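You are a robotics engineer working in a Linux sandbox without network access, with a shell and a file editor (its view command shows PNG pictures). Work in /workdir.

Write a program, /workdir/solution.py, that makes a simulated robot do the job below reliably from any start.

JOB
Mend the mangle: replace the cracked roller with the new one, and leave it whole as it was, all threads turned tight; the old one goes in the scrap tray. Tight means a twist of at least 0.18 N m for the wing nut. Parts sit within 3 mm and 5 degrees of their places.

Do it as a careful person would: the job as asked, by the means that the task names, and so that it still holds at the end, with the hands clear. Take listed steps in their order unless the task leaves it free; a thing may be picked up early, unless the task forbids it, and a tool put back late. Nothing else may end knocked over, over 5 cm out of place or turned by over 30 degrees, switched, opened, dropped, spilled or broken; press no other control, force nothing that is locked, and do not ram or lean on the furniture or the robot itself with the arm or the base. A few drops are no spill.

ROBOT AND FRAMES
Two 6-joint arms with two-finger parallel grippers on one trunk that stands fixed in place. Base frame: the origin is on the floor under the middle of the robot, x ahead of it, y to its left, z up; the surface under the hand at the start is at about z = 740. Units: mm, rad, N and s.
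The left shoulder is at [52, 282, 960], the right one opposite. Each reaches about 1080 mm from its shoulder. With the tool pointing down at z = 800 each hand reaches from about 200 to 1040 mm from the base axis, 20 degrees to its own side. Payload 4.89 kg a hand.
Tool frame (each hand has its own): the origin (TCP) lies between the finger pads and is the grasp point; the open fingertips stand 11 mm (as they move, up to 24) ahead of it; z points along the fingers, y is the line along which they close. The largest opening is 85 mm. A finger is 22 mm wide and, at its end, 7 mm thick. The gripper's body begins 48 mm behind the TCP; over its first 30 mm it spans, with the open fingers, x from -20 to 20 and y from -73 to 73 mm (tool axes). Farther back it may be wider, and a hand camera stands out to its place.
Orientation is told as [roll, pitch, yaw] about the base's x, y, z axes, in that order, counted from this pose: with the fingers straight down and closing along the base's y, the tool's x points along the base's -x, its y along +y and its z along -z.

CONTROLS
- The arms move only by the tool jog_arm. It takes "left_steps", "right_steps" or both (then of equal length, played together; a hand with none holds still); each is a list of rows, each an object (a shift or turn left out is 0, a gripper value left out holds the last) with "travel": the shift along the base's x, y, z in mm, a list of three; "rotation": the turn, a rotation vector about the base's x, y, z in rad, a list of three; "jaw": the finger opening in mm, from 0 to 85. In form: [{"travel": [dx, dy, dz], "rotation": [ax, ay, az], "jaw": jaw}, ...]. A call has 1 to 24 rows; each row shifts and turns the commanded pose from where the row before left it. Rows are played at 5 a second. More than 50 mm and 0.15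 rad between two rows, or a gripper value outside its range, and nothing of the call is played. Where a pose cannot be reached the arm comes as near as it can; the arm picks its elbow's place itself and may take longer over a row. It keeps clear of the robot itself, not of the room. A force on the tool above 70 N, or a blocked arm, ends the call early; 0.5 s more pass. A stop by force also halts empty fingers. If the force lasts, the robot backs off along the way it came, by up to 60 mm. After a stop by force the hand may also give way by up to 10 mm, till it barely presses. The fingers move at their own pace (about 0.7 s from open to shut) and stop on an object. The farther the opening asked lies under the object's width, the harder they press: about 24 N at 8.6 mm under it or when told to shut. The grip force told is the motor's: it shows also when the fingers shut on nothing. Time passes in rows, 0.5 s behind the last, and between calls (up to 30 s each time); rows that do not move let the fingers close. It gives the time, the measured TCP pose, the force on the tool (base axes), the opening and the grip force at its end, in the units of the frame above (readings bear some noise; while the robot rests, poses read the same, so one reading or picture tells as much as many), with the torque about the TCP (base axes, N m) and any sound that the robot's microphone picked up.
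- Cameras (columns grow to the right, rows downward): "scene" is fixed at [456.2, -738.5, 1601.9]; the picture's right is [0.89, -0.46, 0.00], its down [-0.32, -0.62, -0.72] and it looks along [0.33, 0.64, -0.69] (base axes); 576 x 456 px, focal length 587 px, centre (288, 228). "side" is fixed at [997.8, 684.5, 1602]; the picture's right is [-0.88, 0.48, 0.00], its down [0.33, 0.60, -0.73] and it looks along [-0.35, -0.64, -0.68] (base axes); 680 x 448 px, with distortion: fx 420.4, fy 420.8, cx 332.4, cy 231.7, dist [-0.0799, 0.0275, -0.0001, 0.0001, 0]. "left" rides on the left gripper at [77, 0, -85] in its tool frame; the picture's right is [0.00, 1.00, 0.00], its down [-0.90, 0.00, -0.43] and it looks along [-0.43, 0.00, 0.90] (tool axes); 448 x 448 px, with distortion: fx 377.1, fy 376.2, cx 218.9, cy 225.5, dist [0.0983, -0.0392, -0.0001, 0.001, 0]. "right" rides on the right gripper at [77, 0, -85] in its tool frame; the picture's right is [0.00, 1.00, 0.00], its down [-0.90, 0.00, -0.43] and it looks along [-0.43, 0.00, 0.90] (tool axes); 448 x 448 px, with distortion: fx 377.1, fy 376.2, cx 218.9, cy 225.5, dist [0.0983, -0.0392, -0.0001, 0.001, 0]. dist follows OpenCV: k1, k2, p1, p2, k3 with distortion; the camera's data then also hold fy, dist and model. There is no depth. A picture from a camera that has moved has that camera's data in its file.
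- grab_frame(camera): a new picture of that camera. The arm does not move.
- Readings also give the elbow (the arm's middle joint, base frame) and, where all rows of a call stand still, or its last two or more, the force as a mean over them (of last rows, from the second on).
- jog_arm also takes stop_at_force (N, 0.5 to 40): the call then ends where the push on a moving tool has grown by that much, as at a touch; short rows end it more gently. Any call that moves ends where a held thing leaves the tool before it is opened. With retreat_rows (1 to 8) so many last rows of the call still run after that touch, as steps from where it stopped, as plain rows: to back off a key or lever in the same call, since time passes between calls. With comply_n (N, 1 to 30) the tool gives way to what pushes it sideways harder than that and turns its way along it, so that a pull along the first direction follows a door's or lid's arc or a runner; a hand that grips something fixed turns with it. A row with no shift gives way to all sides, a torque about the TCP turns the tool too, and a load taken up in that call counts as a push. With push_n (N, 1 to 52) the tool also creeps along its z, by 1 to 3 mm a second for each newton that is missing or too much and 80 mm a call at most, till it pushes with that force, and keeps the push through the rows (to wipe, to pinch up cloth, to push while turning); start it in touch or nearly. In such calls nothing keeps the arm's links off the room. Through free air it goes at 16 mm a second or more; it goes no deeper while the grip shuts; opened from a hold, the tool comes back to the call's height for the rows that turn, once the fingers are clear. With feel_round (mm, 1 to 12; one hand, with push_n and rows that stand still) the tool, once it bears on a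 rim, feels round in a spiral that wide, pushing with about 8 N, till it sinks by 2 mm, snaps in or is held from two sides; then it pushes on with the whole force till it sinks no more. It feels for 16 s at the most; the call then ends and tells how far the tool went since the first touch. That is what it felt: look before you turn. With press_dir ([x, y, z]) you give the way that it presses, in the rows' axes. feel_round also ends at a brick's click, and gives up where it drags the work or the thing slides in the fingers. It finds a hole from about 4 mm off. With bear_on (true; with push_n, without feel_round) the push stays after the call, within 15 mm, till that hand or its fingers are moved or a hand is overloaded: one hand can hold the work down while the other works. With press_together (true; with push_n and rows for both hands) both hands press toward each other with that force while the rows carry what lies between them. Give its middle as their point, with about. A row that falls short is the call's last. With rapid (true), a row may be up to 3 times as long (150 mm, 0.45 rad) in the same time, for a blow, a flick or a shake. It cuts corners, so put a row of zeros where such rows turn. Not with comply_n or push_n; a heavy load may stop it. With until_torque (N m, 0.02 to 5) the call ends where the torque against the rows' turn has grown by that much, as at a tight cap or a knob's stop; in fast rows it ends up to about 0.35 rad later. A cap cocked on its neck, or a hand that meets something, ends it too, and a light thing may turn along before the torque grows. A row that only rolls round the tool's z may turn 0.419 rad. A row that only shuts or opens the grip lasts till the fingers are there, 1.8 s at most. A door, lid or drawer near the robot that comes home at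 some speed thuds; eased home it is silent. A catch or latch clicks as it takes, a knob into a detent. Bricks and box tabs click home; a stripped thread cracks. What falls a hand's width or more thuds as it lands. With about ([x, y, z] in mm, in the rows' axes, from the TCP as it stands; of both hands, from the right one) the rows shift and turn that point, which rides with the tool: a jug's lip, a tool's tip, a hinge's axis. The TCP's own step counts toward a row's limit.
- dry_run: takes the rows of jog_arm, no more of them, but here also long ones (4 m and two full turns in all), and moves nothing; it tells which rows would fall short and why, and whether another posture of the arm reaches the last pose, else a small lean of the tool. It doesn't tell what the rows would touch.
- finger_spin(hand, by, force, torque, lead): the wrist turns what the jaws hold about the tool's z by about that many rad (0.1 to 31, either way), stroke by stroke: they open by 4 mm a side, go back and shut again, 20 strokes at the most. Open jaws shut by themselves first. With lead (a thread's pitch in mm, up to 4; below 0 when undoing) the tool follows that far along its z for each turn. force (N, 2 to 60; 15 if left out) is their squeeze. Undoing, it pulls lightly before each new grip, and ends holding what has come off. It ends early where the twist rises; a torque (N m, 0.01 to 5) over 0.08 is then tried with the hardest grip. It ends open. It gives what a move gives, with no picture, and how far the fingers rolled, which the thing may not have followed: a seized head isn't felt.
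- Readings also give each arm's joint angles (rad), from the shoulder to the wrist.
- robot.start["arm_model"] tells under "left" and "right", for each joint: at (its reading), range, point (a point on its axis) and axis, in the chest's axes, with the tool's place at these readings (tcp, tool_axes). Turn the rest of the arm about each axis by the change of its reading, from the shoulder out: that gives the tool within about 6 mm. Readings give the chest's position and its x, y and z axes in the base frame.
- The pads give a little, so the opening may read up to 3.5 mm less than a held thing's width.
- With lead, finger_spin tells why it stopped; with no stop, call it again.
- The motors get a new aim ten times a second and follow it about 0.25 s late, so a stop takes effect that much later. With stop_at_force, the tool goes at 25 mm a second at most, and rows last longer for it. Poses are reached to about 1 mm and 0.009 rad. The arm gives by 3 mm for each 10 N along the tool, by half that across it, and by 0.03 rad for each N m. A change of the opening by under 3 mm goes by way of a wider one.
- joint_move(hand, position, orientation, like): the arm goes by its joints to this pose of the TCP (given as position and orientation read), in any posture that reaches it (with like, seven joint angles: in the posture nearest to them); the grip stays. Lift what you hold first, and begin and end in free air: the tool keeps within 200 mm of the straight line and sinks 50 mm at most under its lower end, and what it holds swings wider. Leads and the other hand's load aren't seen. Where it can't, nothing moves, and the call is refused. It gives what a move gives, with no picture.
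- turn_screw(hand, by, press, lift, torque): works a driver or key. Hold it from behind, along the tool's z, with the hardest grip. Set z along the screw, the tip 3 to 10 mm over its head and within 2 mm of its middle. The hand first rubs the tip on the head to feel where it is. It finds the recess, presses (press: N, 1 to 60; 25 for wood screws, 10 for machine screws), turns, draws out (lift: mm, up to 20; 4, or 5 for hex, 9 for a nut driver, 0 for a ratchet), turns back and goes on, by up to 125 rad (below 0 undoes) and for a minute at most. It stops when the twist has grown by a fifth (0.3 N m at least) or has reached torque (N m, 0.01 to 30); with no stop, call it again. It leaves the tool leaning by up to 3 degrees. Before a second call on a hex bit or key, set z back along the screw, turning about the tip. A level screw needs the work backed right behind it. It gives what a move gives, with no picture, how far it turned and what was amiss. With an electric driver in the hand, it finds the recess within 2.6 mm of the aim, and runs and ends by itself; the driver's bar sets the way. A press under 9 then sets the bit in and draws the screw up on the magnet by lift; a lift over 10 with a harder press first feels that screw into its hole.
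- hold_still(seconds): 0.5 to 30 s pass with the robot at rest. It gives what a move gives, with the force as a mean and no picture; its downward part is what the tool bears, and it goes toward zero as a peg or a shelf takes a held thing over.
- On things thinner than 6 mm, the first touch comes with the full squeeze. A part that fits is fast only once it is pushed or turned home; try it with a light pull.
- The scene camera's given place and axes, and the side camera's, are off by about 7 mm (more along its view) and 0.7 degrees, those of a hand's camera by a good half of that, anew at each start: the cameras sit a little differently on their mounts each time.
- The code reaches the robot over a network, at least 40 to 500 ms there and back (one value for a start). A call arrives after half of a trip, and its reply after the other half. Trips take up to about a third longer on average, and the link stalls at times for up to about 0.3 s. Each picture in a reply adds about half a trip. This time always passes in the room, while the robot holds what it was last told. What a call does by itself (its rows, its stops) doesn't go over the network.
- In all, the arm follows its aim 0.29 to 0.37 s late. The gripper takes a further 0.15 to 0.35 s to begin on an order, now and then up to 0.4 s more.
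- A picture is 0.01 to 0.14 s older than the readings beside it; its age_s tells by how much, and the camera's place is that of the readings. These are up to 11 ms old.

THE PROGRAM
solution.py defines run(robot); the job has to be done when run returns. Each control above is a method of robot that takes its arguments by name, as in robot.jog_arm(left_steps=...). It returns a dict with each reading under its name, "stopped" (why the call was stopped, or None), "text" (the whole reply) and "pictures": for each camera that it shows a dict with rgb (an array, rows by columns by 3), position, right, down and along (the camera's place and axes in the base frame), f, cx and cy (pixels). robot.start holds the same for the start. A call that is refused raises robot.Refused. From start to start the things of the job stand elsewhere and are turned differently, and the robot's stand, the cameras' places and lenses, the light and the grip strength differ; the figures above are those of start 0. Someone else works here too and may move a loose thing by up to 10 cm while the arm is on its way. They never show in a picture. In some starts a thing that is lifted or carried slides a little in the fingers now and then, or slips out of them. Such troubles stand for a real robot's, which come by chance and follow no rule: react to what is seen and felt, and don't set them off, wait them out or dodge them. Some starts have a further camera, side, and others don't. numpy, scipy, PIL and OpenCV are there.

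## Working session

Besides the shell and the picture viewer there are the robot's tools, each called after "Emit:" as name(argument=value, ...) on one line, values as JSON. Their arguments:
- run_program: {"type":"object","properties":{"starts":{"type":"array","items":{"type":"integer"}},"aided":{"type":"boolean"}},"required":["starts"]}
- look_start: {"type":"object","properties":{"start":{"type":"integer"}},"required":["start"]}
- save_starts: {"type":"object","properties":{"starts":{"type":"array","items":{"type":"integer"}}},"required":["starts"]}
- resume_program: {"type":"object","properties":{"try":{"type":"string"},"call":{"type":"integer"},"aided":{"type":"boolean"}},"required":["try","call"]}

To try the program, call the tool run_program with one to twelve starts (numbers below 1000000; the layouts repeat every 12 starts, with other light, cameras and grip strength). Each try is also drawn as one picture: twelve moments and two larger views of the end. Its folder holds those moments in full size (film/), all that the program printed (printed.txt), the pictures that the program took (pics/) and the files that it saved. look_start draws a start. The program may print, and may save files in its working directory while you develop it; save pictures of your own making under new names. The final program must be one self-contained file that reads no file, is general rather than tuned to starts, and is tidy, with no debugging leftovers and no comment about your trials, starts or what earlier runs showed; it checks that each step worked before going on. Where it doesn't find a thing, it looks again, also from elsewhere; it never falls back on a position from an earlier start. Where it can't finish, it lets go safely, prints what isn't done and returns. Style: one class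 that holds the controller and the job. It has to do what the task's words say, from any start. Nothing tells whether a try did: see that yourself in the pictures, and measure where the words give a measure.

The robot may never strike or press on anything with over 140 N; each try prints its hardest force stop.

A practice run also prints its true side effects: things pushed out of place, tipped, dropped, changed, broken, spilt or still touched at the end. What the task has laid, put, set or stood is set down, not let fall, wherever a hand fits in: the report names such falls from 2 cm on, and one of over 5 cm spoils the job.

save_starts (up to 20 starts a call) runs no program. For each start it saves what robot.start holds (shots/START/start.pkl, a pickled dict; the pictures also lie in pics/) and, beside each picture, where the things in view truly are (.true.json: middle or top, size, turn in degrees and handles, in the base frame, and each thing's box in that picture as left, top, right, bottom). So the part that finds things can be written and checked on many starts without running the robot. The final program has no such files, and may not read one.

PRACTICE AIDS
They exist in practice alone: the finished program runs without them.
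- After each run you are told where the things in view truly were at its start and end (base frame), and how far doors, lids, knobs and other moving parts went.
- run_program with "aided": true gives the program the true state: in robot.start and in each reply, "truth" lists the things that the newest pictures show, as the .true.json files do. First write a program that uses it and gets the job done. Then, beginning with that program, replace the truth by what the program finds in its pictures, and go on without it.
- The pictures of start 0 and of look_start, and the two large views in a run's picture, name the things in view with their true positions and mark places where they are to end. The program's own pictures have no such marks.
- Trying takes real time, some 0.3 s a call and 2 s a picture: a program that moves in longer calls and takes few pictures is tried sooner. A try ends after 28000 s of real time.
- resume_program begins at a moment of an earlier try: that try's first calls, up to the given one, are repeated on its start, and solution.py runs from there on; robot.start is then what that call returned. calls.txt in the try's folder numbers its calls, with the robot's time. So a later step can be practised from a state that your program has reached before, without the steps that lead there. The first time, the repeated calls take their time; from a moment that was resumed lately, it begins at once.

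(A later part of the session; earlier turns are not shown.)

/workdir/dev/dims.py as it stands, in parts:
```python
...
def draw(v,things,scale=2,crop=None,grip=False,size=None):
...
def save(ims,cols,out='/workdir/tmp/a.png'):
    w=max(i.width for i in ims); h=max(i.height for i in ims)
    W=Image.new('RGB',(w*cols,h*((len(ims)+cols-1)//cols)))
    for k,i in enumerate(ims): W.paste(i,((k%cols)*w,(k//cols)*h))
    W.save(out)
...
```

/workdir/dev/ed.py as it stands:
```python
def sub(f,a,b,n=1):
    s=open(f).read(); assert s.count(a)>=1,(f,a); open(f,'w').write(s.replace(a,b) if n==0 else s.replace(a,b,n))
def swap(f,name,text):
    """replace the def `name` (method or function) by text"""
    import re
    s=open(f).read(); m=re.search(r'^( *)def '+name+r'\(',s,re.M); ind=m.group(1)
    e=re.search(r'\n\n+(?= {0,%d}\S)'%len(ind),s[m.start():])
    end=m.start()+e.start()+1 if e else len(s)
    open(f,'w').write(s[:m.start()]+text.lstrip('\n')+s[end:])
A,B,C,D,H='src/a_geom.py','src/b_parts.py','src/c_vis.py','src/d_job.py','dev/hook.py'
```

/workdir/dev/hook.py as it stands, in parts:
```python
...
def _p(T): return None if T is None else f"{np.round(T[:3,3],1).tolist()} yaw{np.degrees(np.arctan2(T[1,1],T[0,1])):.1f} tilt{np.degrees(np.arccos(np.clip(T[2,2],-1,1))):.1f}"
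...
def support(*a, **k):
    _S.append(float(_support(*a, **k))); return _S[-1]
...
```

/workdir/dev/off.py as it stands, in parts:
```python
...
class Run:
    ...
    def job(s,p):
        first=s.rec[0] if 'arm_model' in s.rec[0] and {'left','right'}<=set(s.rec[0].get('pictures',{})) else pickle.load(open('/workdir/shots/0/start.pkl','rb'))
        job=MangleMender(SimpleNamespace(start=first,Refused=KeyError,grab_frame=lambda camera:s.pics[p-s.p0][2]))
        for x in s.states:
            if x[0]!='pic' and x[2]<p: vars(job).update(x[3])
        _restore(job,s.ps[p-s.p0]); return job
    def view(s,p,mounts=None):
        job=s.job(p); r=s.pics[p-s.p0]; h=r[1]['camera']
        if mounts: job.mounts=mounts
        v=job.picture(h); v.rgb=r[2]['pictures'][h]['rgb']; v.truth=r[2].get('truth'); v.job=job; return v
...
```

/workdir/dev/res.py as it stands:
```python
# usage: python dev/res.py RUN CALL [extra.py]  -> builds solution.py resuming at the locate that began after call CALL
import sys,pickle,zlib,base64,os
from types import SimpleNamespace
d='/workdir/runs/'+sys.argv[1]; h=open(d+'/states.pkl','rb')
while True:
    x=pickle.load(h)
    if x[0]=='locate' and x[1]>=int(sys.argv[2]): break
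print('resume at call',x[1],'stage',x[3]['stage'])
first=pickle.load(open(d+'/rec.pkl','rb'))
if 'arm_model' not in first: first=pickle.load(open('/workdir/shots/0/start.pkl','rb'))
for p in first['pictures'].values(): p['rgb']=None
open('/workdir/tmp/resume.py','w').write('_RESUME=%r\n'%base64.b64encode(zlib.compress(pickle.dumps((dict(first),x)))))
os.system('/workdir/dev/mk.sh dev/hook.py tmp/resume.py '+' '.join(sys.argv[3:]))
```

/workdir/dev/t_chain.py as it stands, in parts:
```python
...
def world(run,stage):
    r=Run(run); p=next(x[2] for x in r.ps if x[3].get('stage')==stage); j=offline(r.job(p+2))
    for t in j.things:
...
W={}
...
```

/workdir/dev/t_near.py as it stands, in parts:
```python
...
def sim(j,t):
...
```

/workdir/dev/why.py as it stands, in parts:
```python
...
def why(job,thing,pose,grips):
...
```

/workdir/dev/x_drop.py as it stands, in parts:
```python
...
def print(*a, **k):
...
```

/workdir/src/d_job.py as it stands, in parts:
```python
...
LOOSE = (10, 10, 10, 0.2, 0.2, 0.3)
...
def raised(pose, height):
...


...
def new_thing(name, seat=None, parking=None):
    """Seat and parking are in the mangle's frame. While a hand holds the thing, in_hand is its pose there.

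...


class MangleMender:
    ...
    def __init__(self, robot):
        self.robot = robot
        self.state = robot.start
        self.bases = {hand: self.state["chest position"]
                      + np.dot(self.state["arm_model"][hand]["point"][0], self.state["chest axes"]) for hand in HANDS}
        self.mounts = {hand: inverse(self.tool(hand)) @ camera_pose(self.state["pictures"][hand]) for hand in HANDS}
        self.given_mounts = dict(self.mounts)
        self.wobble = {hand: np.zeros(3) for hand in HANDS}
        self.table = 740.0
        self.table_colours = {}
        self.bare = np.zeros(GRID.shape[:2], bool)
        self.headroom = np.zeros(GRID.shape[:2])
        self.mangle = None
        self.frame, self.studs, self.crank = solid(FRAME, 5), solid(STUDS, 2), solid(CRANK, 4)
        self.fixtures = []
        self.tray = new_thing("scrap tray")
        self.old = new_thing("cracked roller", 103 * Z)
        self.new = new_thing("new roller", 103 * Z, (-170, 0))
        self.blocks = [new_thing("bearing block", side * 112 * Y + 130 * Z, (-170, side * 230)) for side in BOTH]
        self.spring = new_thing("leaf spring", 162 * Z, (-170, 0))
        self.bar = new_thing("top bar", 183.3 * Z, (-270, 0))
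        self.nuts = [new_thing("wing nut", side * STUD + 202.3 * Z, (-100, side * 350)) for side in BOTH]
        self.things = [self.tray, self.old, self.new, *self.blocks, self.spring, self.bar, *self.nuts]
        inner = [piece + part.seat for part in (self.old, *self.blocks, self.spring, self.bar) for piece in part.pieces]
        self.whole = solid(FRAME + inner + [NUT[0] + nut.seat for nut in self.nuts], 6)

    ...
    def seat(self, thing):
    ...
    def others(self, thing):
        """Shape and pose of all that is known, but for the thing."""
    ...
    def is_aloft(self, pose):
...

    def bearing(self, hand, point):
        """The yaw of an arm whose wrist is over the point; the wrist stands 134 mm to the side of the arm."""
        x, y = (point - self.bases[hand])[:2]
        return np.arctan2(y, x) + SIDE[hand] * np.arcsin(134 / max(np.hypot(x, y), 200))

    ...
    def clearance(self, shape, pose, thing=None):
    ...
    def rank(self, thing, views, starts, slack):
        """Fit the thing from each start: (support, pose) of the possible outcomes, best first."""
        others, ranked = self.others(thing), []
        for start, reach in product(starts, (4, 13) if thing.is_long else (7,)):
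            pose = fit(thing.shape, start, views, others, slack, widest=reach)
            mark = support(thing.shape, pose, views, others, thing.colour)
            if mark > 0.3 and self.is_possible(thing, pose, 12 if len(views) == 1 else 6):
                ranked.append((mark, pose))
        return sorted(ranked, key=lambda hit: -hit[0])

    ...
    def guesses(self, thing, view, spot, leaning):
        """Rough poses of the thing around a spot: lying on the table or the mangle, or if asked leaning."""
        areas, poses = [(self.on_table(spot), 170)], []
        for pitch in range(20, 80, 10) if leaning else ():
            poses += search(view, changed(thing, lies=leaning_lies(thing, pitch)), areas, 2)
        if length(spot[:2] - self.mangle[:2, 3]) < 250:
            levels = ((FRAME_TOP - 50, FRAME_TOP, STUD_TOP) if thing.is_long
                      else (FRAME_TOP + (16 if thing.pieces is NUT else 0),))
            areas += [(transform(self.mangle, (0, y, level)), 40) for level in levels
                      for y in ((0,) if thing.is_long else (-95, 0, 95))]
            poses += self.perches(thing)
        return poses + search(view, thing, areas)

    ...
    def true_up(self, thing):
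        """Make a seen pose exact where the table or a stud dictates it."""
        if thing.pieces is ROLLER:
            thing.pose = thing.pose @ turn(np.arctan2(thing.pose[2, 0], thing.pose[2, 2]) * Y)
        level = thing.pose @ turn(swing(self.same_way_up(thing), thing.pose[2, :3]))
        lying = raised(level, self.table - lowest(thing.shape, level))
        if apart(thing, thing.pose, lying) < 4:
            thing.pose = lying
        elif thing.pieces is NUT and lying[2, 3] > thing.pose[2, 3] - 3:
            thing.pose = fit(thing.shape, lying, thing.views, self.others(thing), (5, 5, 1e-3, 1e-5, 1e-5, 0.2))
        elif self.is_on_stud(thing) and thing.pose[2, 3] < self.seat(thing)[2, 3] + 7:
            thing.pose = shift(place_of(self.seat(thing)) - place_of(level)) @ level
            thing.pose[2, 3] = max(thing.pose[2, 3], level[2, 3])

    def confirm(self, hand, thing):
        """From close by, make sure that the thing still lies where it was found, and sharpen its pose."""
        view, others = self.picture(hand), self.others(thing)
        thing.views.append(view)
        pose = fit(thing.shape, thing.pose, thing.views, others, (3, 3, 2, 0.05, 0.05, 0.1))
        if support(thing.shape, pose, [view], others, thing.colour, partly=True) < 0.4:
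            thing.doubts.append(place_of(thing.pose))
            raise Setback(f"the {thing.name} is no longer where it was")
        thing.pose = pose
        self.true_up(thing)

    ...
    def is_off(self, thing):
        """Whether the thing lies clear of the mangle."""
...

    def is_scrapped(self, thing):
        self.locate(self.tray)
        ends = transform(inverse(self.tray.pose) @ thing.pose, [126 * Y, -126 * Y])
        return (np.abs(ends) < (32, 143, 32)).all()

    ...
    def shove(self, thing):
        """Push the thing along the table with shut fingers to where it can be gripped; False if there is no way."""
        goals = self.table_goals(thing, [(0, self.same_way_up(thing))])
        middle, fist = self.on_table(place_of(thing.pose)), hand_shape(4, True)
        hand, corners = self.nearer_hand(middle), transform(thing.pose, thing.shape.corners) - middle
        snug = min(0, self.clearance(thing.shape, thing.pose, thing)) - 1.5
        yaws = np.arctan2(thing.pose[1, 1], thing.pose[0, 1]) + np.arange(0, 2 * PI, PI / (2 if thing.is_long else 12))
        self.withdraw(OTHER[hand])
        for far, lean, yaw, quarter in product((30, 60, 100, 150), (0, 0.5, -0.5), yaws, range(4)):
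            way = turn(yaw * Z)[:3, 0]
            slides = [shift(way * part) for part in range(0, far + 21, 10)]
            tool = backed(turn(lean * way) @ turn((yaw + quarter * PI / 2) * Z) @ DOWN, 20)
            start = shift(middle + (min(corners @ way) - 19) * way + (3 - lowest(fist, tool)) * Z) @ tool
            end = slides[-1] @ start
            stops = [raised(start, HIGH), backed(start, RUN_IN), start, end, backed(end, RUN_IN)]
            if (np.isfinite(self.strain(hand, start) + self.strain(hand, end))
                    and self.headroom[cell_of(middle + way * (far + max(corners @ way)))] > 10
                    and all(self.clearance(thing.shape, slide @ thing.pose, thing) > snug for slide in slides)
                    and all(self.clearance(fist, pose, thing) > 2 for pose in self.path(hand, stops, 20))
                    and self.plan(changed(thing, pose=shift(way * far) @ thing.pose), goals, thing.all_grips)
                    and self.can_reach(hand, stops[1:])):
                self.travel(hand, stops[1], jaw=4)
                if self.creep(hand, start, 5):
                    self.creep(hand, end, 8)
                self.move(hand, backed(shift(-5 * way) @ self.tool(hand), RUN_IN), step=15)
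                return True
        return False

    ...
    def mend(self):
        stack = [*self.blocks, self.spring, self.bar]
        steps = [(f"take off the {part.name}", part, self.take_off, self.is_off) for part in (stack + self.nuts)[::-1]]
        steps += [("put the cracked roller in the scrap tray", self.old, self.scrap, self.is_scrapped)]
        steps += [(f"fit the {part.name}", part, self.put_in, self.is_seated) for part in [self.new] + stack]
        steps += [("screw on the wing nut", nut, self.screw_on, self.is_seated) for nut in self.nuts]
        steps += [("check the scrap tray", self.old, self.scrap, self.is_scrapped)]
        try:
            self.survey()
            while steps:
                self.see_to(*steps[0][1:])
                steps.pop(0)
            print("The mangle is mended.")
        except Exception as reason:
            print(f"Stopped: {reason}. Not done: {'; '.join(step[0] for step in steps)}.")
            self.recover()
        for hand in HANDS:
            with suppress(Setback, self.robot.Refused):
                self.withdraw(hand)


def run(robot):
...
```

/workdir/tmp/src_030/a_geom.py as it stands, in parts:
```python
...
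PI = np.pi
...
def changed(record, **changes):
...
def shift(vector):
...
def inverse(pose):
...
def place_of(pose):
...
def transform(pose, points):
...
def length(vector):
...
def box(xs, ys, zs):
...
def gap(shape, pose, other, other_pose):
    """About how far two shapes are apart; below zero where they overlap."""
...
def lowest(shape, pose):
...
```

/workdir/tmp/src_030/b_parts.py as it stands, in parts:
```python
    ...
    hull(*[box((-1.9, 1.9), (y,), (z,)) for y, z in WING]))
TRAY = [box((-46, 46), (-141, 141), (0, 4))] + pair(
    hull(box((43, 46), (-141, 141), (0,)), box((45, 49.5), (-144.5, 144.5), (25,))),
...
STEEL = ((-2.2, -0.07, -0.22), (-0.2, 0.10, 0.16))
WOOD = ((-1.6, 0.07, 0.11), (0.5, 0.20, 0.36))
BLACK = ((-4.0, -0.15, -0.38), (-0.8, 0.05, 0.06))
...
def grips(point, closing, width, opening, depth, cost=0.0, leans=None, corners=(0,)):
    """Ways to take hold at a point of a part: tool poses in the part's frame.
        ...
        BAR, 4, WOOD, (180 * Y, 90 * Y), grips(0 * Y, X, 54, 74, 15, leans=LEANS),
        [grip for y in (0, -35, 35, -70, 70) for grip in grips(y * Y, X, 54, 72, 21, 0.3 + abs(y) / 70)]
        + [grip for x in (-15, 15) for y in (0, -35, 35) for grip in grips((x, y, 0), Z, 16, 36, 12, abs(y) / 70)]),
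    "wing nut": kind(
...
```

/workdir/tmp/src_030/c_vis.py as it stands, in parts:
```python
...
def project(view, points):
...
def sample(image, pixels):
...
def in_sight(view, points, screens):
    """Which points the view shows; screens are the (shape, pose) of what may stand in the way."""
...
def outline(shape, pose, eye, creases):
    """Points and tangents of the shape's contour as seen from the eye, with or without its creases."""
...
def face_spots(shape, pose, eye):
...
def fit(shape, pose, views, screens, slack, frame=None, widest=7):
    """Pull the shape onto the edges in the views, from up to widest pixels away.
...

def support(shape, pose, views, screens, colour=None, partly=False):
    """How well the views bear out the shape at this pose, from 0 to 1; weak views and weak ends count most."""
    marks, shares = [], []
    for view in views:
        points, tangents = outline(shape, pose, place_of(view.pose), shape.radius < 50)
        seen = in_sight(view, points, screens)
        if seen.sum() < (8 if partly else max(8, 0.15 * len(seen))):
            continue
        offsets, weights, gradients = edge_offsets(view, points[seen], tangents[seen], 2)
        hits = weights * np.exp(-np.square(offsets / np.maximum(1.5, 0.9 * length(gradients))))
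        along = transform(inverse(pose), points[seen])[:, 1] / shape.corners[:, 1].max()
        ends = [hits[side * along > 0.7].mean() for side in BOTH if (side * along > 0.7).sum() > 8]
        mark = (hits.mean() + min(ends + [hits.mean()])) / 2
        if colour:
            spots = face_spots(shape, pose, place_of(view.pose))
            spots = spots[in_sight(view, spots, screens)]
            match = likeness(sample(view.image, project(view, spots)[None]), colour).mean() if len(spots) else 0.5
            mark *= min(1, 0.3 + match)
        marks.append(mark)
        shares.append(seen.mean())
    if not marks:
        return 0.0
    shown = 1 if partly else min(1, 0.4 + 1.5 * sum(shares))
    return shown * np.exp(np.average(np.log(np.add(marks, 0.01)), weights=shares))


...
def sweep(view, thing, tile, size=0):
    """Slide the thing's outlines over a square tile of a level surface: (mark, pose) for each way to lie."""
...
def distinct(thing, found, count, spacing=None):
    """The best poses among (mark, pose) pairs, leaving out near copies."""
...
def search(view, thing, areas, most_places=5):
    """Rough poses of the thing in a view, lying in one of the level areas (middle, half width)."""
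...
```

View /workdir/tmp/a.png

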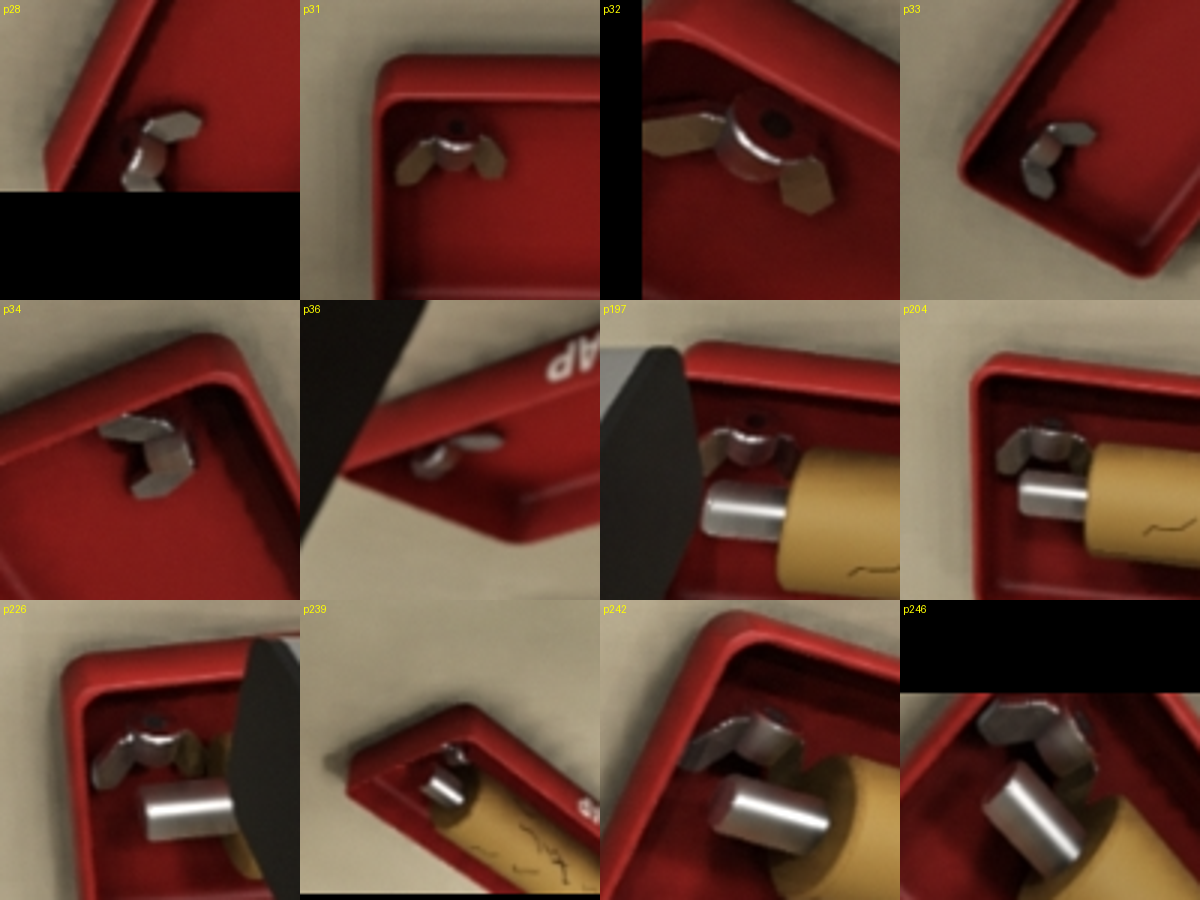

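```bash
cd /workdir && cat > dev/t_ph.py <<'E'
exec(open('/workdir/dev/why.py').read())
r=Run('030_start129')
j=r.job(37); t=j.nuts[1]; pose=t.pose; print(_p(pose)); print(_p(j.fixtures[2][1]), gap(t.shape,pose,*j.fixtures[2]),gap(t.shape,pose,*j.fixtures[0]))
ims=[]
for p in (35,36):
    v=r.view(p); u=project(v,place_of(pose)); o=j.others(t)
    pts,_=outline(t.shape,pose,place_of(v.pose),True)
    print(p,support(t.shape,pose,[v],o,t.colour),in_sight(v,pts,o).mean())
    im=draw(v,[(t.shape,pose)],4); x,y=(4*u).round().astype(int); ims.append(im.crop((x-250,y-250,x+250,y+250)))
save(ims,2)
E
OMP_NUM_THREADS=1 python dev/t_ph.py
```

```text
[744.0, 7.6, 751.1] yaw149.1 tilt0.0
[744.0, 149.9, 739.9] yaw90.0 tilt0.0 -1.0775639397358923 -1.9761625903987596
35 0.3817802271992341 0.2
36 0.2893491056000365 0.17391304347826086
```

View /workdir/tmp/a.png

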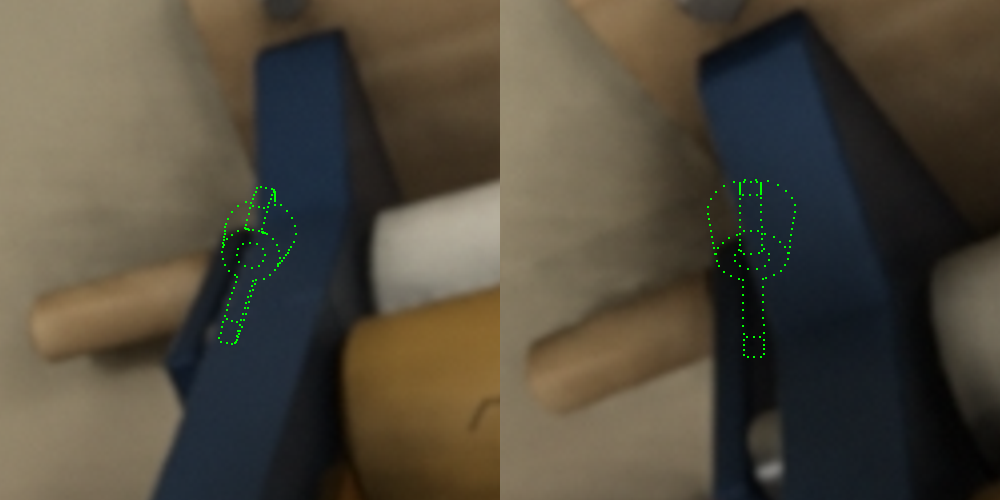

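```bash
cd /workdir && cat > /tmp/e.py <<'E'
exec(open('dev/ed.py').read())
sub(C,'''def support(shape, pose, views, screens, colour=None, partly=False):
    """How well the views bear out the shape at this pose, from 0 to 1; weak views and weak ends count most."""
''','''def support(shape, pose, views, screens, colour=None, enough=0.4):
    """How well the views bear out the shape at this pose, from 0 to 1; weak views and weak ends count most.

    It is marked down unless the shares of its outline that the views show add up to enough."""
''')
sub(C,"if seen.sum() < (8 if partly else max(8, 0.15 * len(seen))):","if seen.sum() < max(8, min(enough, 0.15) * len(seen)):")
sub(C,"shown = 1 if partly else min(1, 0.4 + 1.5 * sum(shares))","shown = np.interp(sum(shares), (0, enough), (0.4, 1))")
sub(D,"partly=True","enough=0",0)
sub(D,'''            mark = support(thing.shape, pose, views, others, thing.colour)
            if mark > 0.3''','''            enough = 0.4 if thing.is_long or self.is_aloft(pose) else 0.5 + 0.25 * len(views)
            mark = support(thing.shape, pose, views, others, thing.colour, enough)
            if mark > 0.3''')
E
python /tmp/e.py; grep -n "partly" src/*.py dev/*.py | head; cat > dev/t_ph.py <<'E'
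exec(open('/workdir/dev/why.py').read())
r=Run('030_start129')
j=r.job(34); t=j.nuts[1]; o=j.others(t)
V={p:r.view(p) for p in (31,32,33,34)}
tile=np.array([857,-279,744.])
best=max(((support(t.shape,q,list(V.values()),o),q) for q in [fit(t.shape,p,list(V.values()),o,LOOSE) for v in V.values() for p in distinct(t,sweep(v,t,tile),8)]),key=lambda x:x[0]); print(best[0],_p(best[1]))
for p,v in V.items():
    print(p,round(support(t.shape,best[1],[v],o),2),round(support(t.shape,best[1],[v],o,t.colour),2),round(max(m for m,_ in sweep(v,t,tile)),3),round(max(m for m,_ in sweep(v,t,tile-4*Z)),3))
    s=face_spots(t.shape,best[1],place_of(v.pose)); px=sample(v.image,project(v,s)[None])[0]; b=px[:,:1]+.03; print(np.hstack([np.log(b),px[:,1:]/b]).round(2).T)
    print([place_of(g).round().tolist() for g in j.guesses(t,v,tile,False)[::4]])
E
OMP_NUM_THREADS=1 python dev/t_ph.py
```

```text
dev/t_load.py:16:            F.append((support(t.shape,q,V,O,t.colour,partly=True),apart(t,q,t.pose),length(q[:3,3]-c),np.degrees(length(rotation_between(q,t.pose)))))
dev/t_load.py:18:        q=fit(t.shape,t.pose,V,O,(6,.3,6,.01,.2,.01),pads,4); N=(support(t.shape,q,V,O,t.colour,partly=True),apart(t,q,t.pose),length(q[:3,3]-c),np.degrees(length(rotation_between(q,t.pose))))
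dev/t_load2.py:14:            F.append((support(t.shape,q,V,O,t.colour,partly=True),tw[0],tw[2],np.degrees(tw[4])))
dev/t_load3.py:13:        try: j.measure_load(t); ok=support(t.shape,t.pose,t.views,j.others(t),t.colour,partly=True)
0.7053965925813642 [857.1, -278.9, 750.6] yaw85.0 tilt94.7
31 0.7 0.22 0.235 0.233
[[-0.99 -1.23 -1.23 -1.04 -1.28 -1.28 -0.71 -1.1  -1.08 -0.81 -1.19 -1.4  -0.8  -1.11 -1.12 -0.76 -1.07 -1.07 -1.84 -1.9  -2.33 -1.92 -2.04 -1.87 -2.33 -1.85 -2.02 -1.16 -1.8  -1.79 -1.88 -2.
  -1.72 -1.54 -1.83 -1.78 -1.8  -1.79 -1.85 -2.17 -1.93 -2.22 -1.8  -1.07 -0.88 -1.06 -0.99 -0.79 -2.05 -2.23 -0.83 -0.95 -0.95 -0.85 -0.83 -0.87 -0.92 -0.95 -0.99 -0.96 -1.02 -0.86 -1.05 -1.02
  -1.33 -0.93 -1.55 -1.45 -1.86 -1.71 -1.37 -1.44 -1.68 -1.1  -0.98 -1.34 -0.93 -0.9  -1.07 -0.92 -0.97 -0.91 -1.24 -0.96 -0.94 -0.9  -1.24 -1.07 -0.98]
 [ 0.19  0.35  0.41  0.18  0.32  0.3   0.29  0.58  0.61  0.24  0.46  0.87  0.28  0.53  0.58  0.35  0.62  0.63  1.13  1.14  0.97  1.13  0.98  1.18  0.99  1.21  1.17  0.45  1.32  1.32  1.17  0.98
   1.23  0.74  1.23  1.17  1.43  1.4   1.21  1.17  1.13  0.92  1.46  0.59  0.37  0.64  0.49  0.37  1.09  1.05  0.28  0.27  0.71  0.35  0.3   0.43  0.33  0.91  0.28  0.26  0.41  0.31  0.33  0.27
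   0.76  0.31  0.7   0.64  1.03  0.94  0.63  0.63  0.73  0.26  0.26  0.46  0.26  0.3   0.35  0.29  0.27  0.28  0.4   0.3   0.34  0.31  0.48  0.28  0.27]
 [ 0.06  0.18  0.21  0.07  0.27  0.24  0.09  0.36  0.38  0.03  0.22  0.46  0.08  0.3   0.33  0.15  0.39  0.39  0.54  0.55  0.47  0.58  0.46  0.53  0.48  0.55  0.55  0.11  0.6   0.6   0.58  0.46
   0.61  0.3   0.59  0.52  0.69  0.66  0.53  0.57  0.58  0.45  0.68  0.39  0.19  0.41  0.3   0.17  0.55  0.52  0.31  0.34  0.47  0.34  0.32  0.36  0.35  0.55  0.32  0.34  0.31  0.31  0.3   0.34
   0.39  0.3   0.34  0.35  0.53  0.5   0.41  0.36  0.54  0.33  0.34  0.14  0.34  0.36  0.25  0.3   0.34  0.35  0.13  0.3   0.34  0.35  0.39  0.33  0.33]]
[[866.0, -308.0, 751.0], [856.0, -312.0, 751.0], [888.0, -313.0, 751.0], [859.0, -308.0, 751.0], [834.0, -311.0, 751.0]]
32 0.73 0.23 0.224 0.241
[[-0.91 -1.12 -1.17 -0.97 -1.11 -1.1  -0.94 -1.11 -1.08 -0.83 -1.14 -1.19 -0.91 -1.05 -1.05 -0.99 -1.16 -1.1  -1.61 -1.97 -2.14 -1.88 -2.19 -1.81 -2.13 -1.63 -1.8  -1.47 -1.76 -1.62 -1.81 -2.16
  -1.58 -1.56 -1.75 -1.65 -1.64 -1.77 -1.69 -2.05 -1.96 -2.28 -1.7  -1.13 -1.14 -0.97 -2.07 -2.27 -0.89 -0.93 -1.15 -0.88 -0.88 -0.88 -0.93 -1.19 -0.97 -0.94 -1.06 -0.86 -1.02 -0.99 -1.46 -0.96
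  -1.7  -1.54 -1.92 -1.94 -1.58 -1.5  -1.82 -0.98 -0.85 -1.08 -0.81 -0.83 -0.88 -0.8  -0.86 -0.82 -1.16 -0.8  -0.82 -0.82 -0.83 -1.   -0.84]
 [ 0.21  0.44  0.6   0.15  0.26  0.24  0.53  0.83  0.82  0.4   0.77  1.05  0.49  0.78  0.81  0.58  0.89  0.84  1.36  1.11  0.56  1.11  1.08  1.06  0.56  1.29  1.25  1.27  1.39  1.41  1.23  1.12
   1.25  1.37  1.29  1.35  1.41  1.47  1.18  1.02  1.09  0.68  1.44  0.9   0.71  0.54  1.05  0.64  0.35  0.36  0.75  0.38  0.35  0.38  0.36  0.94  0.35  0.36  0.44  0.35  0.34  0.35  0.85  0.36
   1.21  1.04  1.27  1.22  0.86  0.97  1.06  0.24  0.25  0.27  0.26  0.29  0.33  0.27  0.27  0.28  0.42  0.26  0.3   0.29  0.29  0.27  0.25]
 [ 0.    0.15  0.25 -0.01  0.12  0.08  0.29  0.52  0.49  0.14  0.35  0.49  0.24  0.43  0.45  0.29  0.58  0.51  0.64  0.53  0.33  0.53  0.6   0.53  0.34  0.64  0.63  0.59  0.64  0.67  0.58  0.62
   0.62  0.64  0.62  0.65  0.67  0.68  0.58  0.58  0.51  0.43  0.69  0.51  0.43  0.26  0.55  0.36  0.39  0.41  0.51  0.4   0.4   0.4   0.41  0.59  0.41  0.41  0.39  0.38  0.38  0.42  0.46  0.4
   0.57  0.54  0.61  0.57  0.51  0.52  0.69  0.32  0.33  0.04  0.34  0.36  0.26  0.3   0.33  0.35  0.14  0.3   0.34  0.35  0.35  0.32  0.33]]
[[1015.0, -114.0, 751.0], [1021.0, -117.0, 751.0], [1020.0, -114.0, 751.0], [1026.0, -112.0, 751.0], [821.0, -163.0, 751.0]]
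33 0.77 0.51 0.362 0.369
[[-0.6  -0.66 -0.68 -0.71 -0.79 -1.12 -0.64 -0.68 -0.7  -0.64 -0.7  -0.71 -1.7  -2.22 -2.02 -2.07 -1.99 -2.19 -2.01 -1.95 -1.56 -1.26 -1.96 -1.9  -2.   -1.98 -1.75 -1.46 -1.96 -1.95 -1.83 -1.92
  -2.09 -1.75 -2.15 -2.02 -1.89 -0.9  -0.92 -0.82 -0.82 -0.72 -1.09 -1.06 -1.02 -1.13 -1.14 -2.04 -2.14 -0.71 -0.73 -0.96 -0.74 -0.71 -0.77 -0.74 -0.92 -0.78 -0.74 -0.89 -0.74 -0.85 -0.81 -0.72
  -0.77 -0.99 -1.11 -0.9  -0.96 -1.17 -1.13 -1.21 -0.99 -0.93 -1.08 -0.71 -0.7  -0.98 -0.7  -0.87 -0.71 -1.03 -0.74 -0.76 -0.7  -1.12 -0.98 -0.92]
 [ 0.1   0.14  0.17  0.07  0.08  0.15  0.08  0.1   0.12  0.17  0.21  0.21  0.57  0.97  0.69  1.05  0.97  0.95  0.68  0.78  0.4   0.3   1.37  1.13  1.17  0.98  0.94  0.41  1.29  1.15  1.1   1.34
   0.89  0.5   0.97  0.86  1.25  0.36  0.33  0.32  0.31  0.23  0.31  0.38  0.22  0.3   0.25  1.05  0.84  0.01  0.01  0.38  0.1   0.03  0.19  0.07  0.58  0.04  0.01  0.25  0.13  0.05  0.02  0.21
   0.12  0.4   0.55  0.28  0.39  0.69  0.58  0.89  0.03  0.04  0.22  0.02  0.04  0.1   0.03  0.01  0.02  0.21  0.03  0.08  0.05  0.22  0.06  0.04]
 [ 0.02  0.07  0.09 -0.03  0.    0.06 -0.01  0.03  0.04  0.08  0.13  0.12  0.22  0.43  0.33  0.47  0.46  0.44  0.33  0.34  0.14  0.06  0.67  0.56  0.54  0.47  0.46  0.12  0.61  0.57  0.54  0.66
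   0.41  0.2   0.43  0.42  0.63  0.18  0.15  0.17  0.16  0.12  0.14  0.19  0.07  0.15  0.11  0.48  0.39 -0.02 -0.03  0.16  0.   -0.01  0.08  0.    0.28 -0.01 -0.03  0.07  0.01 -0.03 -0.02 -0.01
   0.01  0.14  0.24  0.08  0.15  0.32  0.27  0.43 -0.05 -0.04 -0.   -0.07 -0.04 -0.01 -0.07 -0.05 -0.05 -0.01 -0.06 -0.02 -0.03  0.07 -0.02 -0.04]]
[[823.0, -142.0, 751.0], [820.0, -137.0, 751.0], [820.0, -190.0, 751.0], [819.0, -274.0, 751.0], [859.0, -276.0, 751.0]]
34 0.61 0.45 0.322 0.334
[[-0.86 -0.79 -0.8  -1.03 -0.99 -0.99 -0.59 -0.58 -0.61 -0.58 -0.71 -1.21 -0.68 -0.74 -1.24 -0.58 -0.59 -0.62 -0.59 -0.59 -0.62 -0.54 -0.59 -0.65 -0.54 -0.5  -0.54 -0.54 -0.86 -0.62 -0.6  -0.65
  -0.54 -0.61 -0.61 -0.72 -0.64 -1.48 -1.95 -1.91 -1.98 -1.79 -1.69 -1.37 -1.93 -1.12 -1.31 -1.39 -0.69 -0.88 -0.79 -0.76 -0.78 -0.76 -0.64 -1.26 -0.77 -0.8  -0.55 -0.73 -0.73 -0.78 -0.81 -0.75
  -0.74 -0.79 -0.7  -0.7  -0.64]
 [ 0.17  0.14  0.17  0.18  0.13  0.13  0.17  0.18  0.19  0.04  0.05  0.35  0.15  0.16  0.28  0.15  0.15  0.19  0.17  0.17  0.18  0.07  0.07  0.63  0.23  0.08  0.09  0.07  0.65  0.09  0.08  0.34
   0.17  0.15  0.1   0.46  0.16  0.52  0.88  0.95  0.92  1.3   0.74  0.45  1.2   1.2   0.56  0.46  1.03  1.33  1.25  1.18  1.24  0.05  0.05  0.4   0.05  0.14  0.06  0.15  0.05  0.07  0.14  0.07
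   0.44  0.18  0.91  0.06  0.05]
 [ 0.02  0.02  0.04  0.04  0.04  0.03  0.11  0.12  0.13 -0.07 -0.01  0.08  0.05  0.06  0.14  0.07  0.1   0.12  0.1   0.11  0.12 -0.01 -0.    0.27  0.06 -0.01 -0.02 -0.02  0.29  0.02  0.    0.14
   0.03  0.07  0.03  0.2   0.05  0.33  0.56  0.49  0.57  0.7   0.34  0.16  0.61  0.58  0.26  0.17  0.47  0.66  0.61  0.56  0.6  -0.01 -0.01  0.13 -0.01  0.05 -0.07  0.01 -0.01 -0.   -0.04 -0.03
   0.2   0.07  0.43  0.   -0.01]]
[[820.0, -168.0, 751.0], [816.0, -160.0, 751.0], [821.0, -157.0, 751.0], [1004.0, -110.0, 751.0], [817.0, -179.0, 751.0]]
```

```bash
cd /workdir && cat > dev/t_intray.py <<'E'
exec(open('/workdir/dev/t_near.py').read().split("if __name__=='__main__':\n    n=")[0])
def one(a):
    k,idx,full=a; rng=np.random.default_rng(k); run='021_start'+str([24,38,39,44,45][k%5])
    if run not in W: W[run]=world(run,7)
    j=W[run]; keep=[x.pose for x in j.things]; t=j.things[idx]; t.misses=[]
    if not full: j.old.pose=j.seat(j.old)
    for _ in range(999999):
        lie=t.lies[rng.integers(len(t.lies))]
        c=transform(j.tray.pose,(rng.uniform(-40,40),rng.uniform(-135,135),4))
        t.pose=shift(c)@lie
        if j.clearance(t.shape,raised(t.pose,.6),t)>0.2: break
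    at=transform(inverse(j.tray.pose),c)[:2].round(); P=t.pose; t0=time.time(); ok,log=sim(j,t)
    for x,p in zip(j.things,keep): x.pose,x.hand=p,None
    return t.name,ok,f'{k} {run[9:]} {at} {_p(P)} {log} {time.time()-t0:.0f}s',len(log),time.time()-t0,'shove' in log
if __name__=='__main__':
    n=int(sys.argv[1])
    for idx,full in product(map(int,sys.argv[2:]),(0,1)):
        R=Pool(2).map(one,[(k,idx,full) for k in range(n)])
        print(R[0][0],full,sum(r[1] is True for r in R),'of',n,'shoved',sum(r[5] for r in R),'grips',Counter(r[3] for r in R if r[1]),'max s',round(max(r[4] for r in R)))
        for r in [r for r in R if not r[1]][:6]: print('   ',r[1],r[2])
E
OMP_NUM_THREADS=1 timeout 570 python dev/t_intray.py 14 7 3
```

```text
wing nut 0 13 of 14 shoved 0 grips Counter({4: 8, 3: 3, 2: 1, 5: 1}) max s 16
    False 0 24 [ -18. -124.] [857.1, -433.9, 754.7] yaw150.0 tilt180.0 [] 15s
wing nut 1 4 of 14 shoved 0 grips Counter({4: 2, 3: 1, 2: 1}) max s 19
    False 0 24 [-35. -44.] [840.1, -354.2, 754.7] yaw105.0 tilt180.0 [] 12s
    False 2 39 [ -25. -120.] [899.7, -480.0, 754.5] yaw135.0 tilt180.0 [] 11s
    False 3 44 [  19. -104.] [842.2, -263.8, 749.7] yaw-150.0 tilt97.0 [] 13s
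    False 4 45 [ 23. 131.] [899.1, -29.1, 754.5] yaw-165.0 tilt180.0 [] 11s
    False 5 24 [  14. -119.] [889.6, -428.5, 754.7] yaw150.0 tilt180.0 [] 10s
    False 7 39 [-33.  11.] [892.0, -348.8, 754.7] yaw120.0 tilt0.0 [] 9s
bearing block 0 14 of 14 shoved 0 grips Counter({3: 8, 2: 6}) max s 19
bearing block 1 0 of 14 shoved 0 grips Counter() max s 23
    False 0 24 [ 20. 119.] [894.8, -190.5, 762.4] yaw-75.0 tilt180.0 [] 19s
    False 1 38 [-23. 117.] [900.7, -142.9, 763.0] yaw120.0 tilt0.0 [] 13s
    False 2 39 [ 28. 107.] [953.1, -252.8, 757.5] yaw-165.0 tilt90.0 [] 9s
    False 3 44 [ 24. 116.] [847.4, -43.1, 757.2] yaw-75.0 tilt90.0 [] 20s
    False 4 45 [-24. 119.] [851.7, -40.4, 762.5] yaw165.0 tilt0.0 [] 18s
    False 5 24 [ 23. 115.] [898.2, -194.8, 762.7] yaw-105.0 tilt0.0 [] 11s
```

```bash
cd /workdir && cat > /tmp/e.py <<'E'
exec(open('dev/ed.py').read())
sub(B,'''WOOD = (''','''REDDENED_STEEL = ((-1.6, -0.07, -0.22), (-0.2, 0.65, 0.42))
WOOD = (''')
sub(D,'''    def bearing(self''','''    def is_in_tray(self, pose):
        return (np.abs(place_of(inverse(self.tray.pose) @ pose)) < (40, 135, 50)).all()

    def colour(self, thing, pose):
        """The thing's colour at this pose: steel in the tray mirrors its red."""
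        return REDDENED_STEEL if thing.colour is STEEL and self.is_in_tray(pose) else thing.colour

    def bearing(self''')
sub(D,"mark = support(thing.shape, pose, views, others, thing.colour, enough)","mark = support(thing.shape, pose, views, others, self.colour(thing, pose), enough)")
sub(D,"if support(thing.shape, pose, [view], others, thing.colour, enough=0) < 0.4:","if support(thing.shape, pose, [view], others, self.colour(thing, pose), enough=0) < 0.4:")
sub(D,'''"""Rough poses of the thing around a spot: lying on the table or the mangle, or if asked leaning."""''','''"""Rough poses of the thing around a spot: on the table, in the tray, on the mangle, or if asked leaning."""''')
sub(D,'''        if length(spot[:2] - self.mangle[:2, 3]) < 250:
''','''        if not thing.is_long and length(spot[:2] - self.tray.pose[:2, 3]) < 220:
            poses += search(view, changed(thing, colour=self.colour(thing, self.tray.pose)),
                            [(transform(self.tray.pose, (0, y, 4)), 40) for y in (-90, 0, 90)])
        if length(spot[:2] - self.mangle[:2, 3]) < 250:
''')
sub(D,'''new_thing("cracked roller", 103 * Z)''','''new_thing("cracked roller", 103 * Z, (-170, 0))''')
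sub(D,'''    def is_scrapped(self''','''    def is_laid_aside(self, thing):
        return self.is_off(thing) and not self.is_in_tray(thing.pose)

    def is_scrapped(self''')
sub(D,'''        steps = [(f"take off the {part.name}", part, self.take_off, self.is_off) for part in (stack + self.nuts)[::-1]]
''','''        steps = [(f"take off the {part.name}", part, self.take_off, self.is_laid_aside)
                 for part in reversed(stack + self.nuts)]
''')
sub(D,"product((30, 60, 100, 150), (0, 0.5, -0.5), yaws, range(4))","product(distances, (0, 0.5, -0.5), yaws, range(4))")
sub(D,'''        yaws = np.arctan2(thing.pose[1, 1], thing.pose[0, 1]) + np.arange(0, 2 * PI, PI / (2 if thing.is_long else 12))
''','''        distances, step = ((170, 110, 60), PI / 2) if thing.is_long else ((60, 30), PI / 12)
        yaws = np.arctan2(thing.pose[1, 1], thing.pose[0, 1]) + np.arange(0, 2 * PI, step)
''')
sub(B,'''        [grip for y in (0, -35, 35, -70, 70) for grip in grips(y * Y, X, 54, 72, 21, 0.3 + abs(y) / 70)]
''','''        [grip for y in (0, -35, 35, -70, 70) for depth, cost in ((15, 0.2), (21, 0.9))
         for grip in grips(y * Y, X, 54, 72, depth, cost + abs(y) / 70)]
''')
E
python /tmp/e.py; sed -i 's/partly=True/enough=0/' dev/t_load*.py; cat > dev/t_ph.py <<'E'
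exec(open('/workdir/dev/why.py').read())
for name,ps in(('030_start129',(26,31,32,33,34,35,36)),('031_start129',(188,191,197,204,226,242))):
  r=Run(name)
  for p in ps:
    j=r.job(p); t=j.nuts[1]; v=r.view(p); t0=time.time()
    R=j.rank(t,[v],j.guesses(t,v,np.array([850,-230,750.]) if p not in(26,35,36,188,191) else np.array([744,0,750.]),False),(10, 10, 3, 0.1, 0.1, 0.3))
    print(p,[(round(float(m),2),place_of(q).round().astype(int).tolist()) for m,q in R[:4]],round(time.time()-t0))
E
OMP_NUM_THREADS=1 python dev/t_ph.py
```

```text
26 [(0.53, [826, -173, 752]), (0.37, [743, 6, 751]), (0.34, [824, -149, 753]), (0.3, [826, -147, 753])] 3
31 [(0.67, [858, -279, 750]), (0.66, [858, -279, 750]), (0.6, [859, -280, 750]), (0.6, [859, -280, 750])] 3
32 [(0.59, [859, -279, 748]), (0.42, [856, -280, 752]), (0.4, [823, -158, 753]), (0.4, [830, -13, 755])] 3
33 [(0.78, [858, -280, 748]), (0.77, [857, -278, 751]), (0.76, [857, -278, 751]), (0.74, [857, -278, 751])] 3
34 [(0.59, [858, -279, 750]), (0.59, [857, -284, 756]), (0.58, [857, -283, 755]), (0.56, [858, -277, 748])] 3
35 [(0.52, [853, -100, 755]), (0.52, [853, -101, 755]), (0.52, [853, -101, 755]), (0.46, [857, -104, 755])] 3
36 [(0.44, [827, -150, 751]), (0.41, [827, -164, 751]), (0.38, [827, -154, 751]), (0.35, [826, -150, 751])] 3
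188 [(0.4, [826, -150, 750]), (0.39, [830, -152, 751]), (0.39, [827, -147, 750]), (0.38, [767, 9, 752])] 3
191 [(0.43, [748, 16, 751]), (0.39, [764, 36, 949]), (0.38, [821, -146, 756]), (0.37, [762, 37, 949])] 3
197 [(0.48, [826, -159, 751]), (0.46, [823, -148, 751]), (0.45, [825, -161, 753]), (0.44, [825, -147, 751])] 2
204 [(0.6, [857, -281, 751]), (0.57, [859, -277, 752]), (0.57, [859, -277, 752]), (0.54, [861, -276, 751])] 2
226 [(0.49, [857, -278, 751]), (0.49, [857, -278, 751]), (0.41, [860, -278, 752]), (0.4, [862, -279, 751])] 2
242 [(0.61, [859, -278, 749]), (0.43, [858, -281, 751]), (0.39, [862, -271, 756]), (0.39, [862, -271, 756])] 2
```

```bash
cd /workdir && cat > /tmp/e.py <<'E'
exec(open('dev/ed.py').read())
sub(B,"TRAY = [box((-46, 46), (-141, 141), (0, 4))]","TRAY_FLOOR = 4\nTRAY = [box((-46, 46), (-141, 141), (0, TRAY_FLOOR))]")
sub(D,"(0, y, 4)), 40)","(0, y, TRAY_FLOOR)), 40)")
sub(D,"        return (np.abs(place_of(inverse(self.tray.pose) @ pose)) < (40, 135, 50)).all()","        return self.tray.pose is not None and (np.abs(place_of(inverse(self.tray.pose) @ pose)) < (40, 135, 50)).all()")
sub(D,'''        lying = raised(level, self.table - lowest(thing.shape, level))
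''','''        floor = self.table + TRAY_FLOOR * (thing is not self.tray and self.is_in_tray(thing.pose))
        lying = raised(level, floor - lowest(thing.shape, level))
''')
sub(D,"Make a seen pose exact where the table or a stud dictates it.","Make a seen pose exact where the table, the tray or a stud dictates it.")
E
python /tmp/e.py; python dev/res.py 030_start129 146
```

```text
ok 0.5
resume at call 149 stage 0
```

Emit:
resume_program(try="030_start129", call=149)

```text
start 129: the program ran to its end; ended at 4384 s after 2339 calls; force stops 0; side effects: none; picture: runs/032_start129/film.png
truly, at the start (base frame, mm): new roller middle [776.0, 452.0, 764.0], turned -166.0 degrees; bearing block middle [744.0, 262.0, 870.0], turned -90.0 degrees; bearing block middle [744.0, 38.0, 870.0], turned -90.0 degrees; leaf spring middle [744.0, 150.0, 902.0], turned -90.0 degrees; top bar middle [744.0, 150.0, 923.0], turned -90.0 degrees; wing nut middle [726.0, 262.0, 942.0], turned -90.0 degrees; wing nut middle [762.0, 38.0, 942.0], turned -90.0 degrees; cracked roller middle [744.0, 150.0, 843.0], turned -90.0 degrees; scrap top [874.0, -160.0, 744.0], turned -90.0 degrees
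truly, at the end (base frame, mm): new roller middle [745.0, 150.0, 842.0], turned -90.0 degrees; bearing block middle [744.0, 263.0, 869.0], turned -90.0 degrees; bearing block middle [744.0, 39.0, 869.0], turned -90.0 degrees; top bar middle [744.0, 151.0, 923.0], turned -90.0 degrees; wing nut middle [726.0, 262.0, 942.0], turned 55.0 degrees; wing nut middle [762.0, 38.0, 942.0], turned 81.0 degrees; cracked roller middle [872.0, -160.0, 764.0], turned -90.0 degrees; scrap top [874.0, -161.0, 744.0], turned -90.0 degrees
truly, parts that move: mangle crank turns from 0 (shut) to 360 (open) degrees: 0 at the start, 0 to 0 on the way, 0 at the end
Setback: the cracked roller slipped.
Setback: there is no way to take hold of the wing nut.
Setback: there is no way to take hold of the wing nut.
Setback: there is no way to take hold of the wing nut.
Setback: there is no way to take hold of the wing nut.
Setback: there is no way to take hold of the wing nut.
Setback: there is no way to take hold of the wing nut.
Setback: the wing nut is no longer where it was.
Setback: there is no way to take hold of the wing nut.
Setback: there is no way to take hold of the wing nut.
The mangle is mended.
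```

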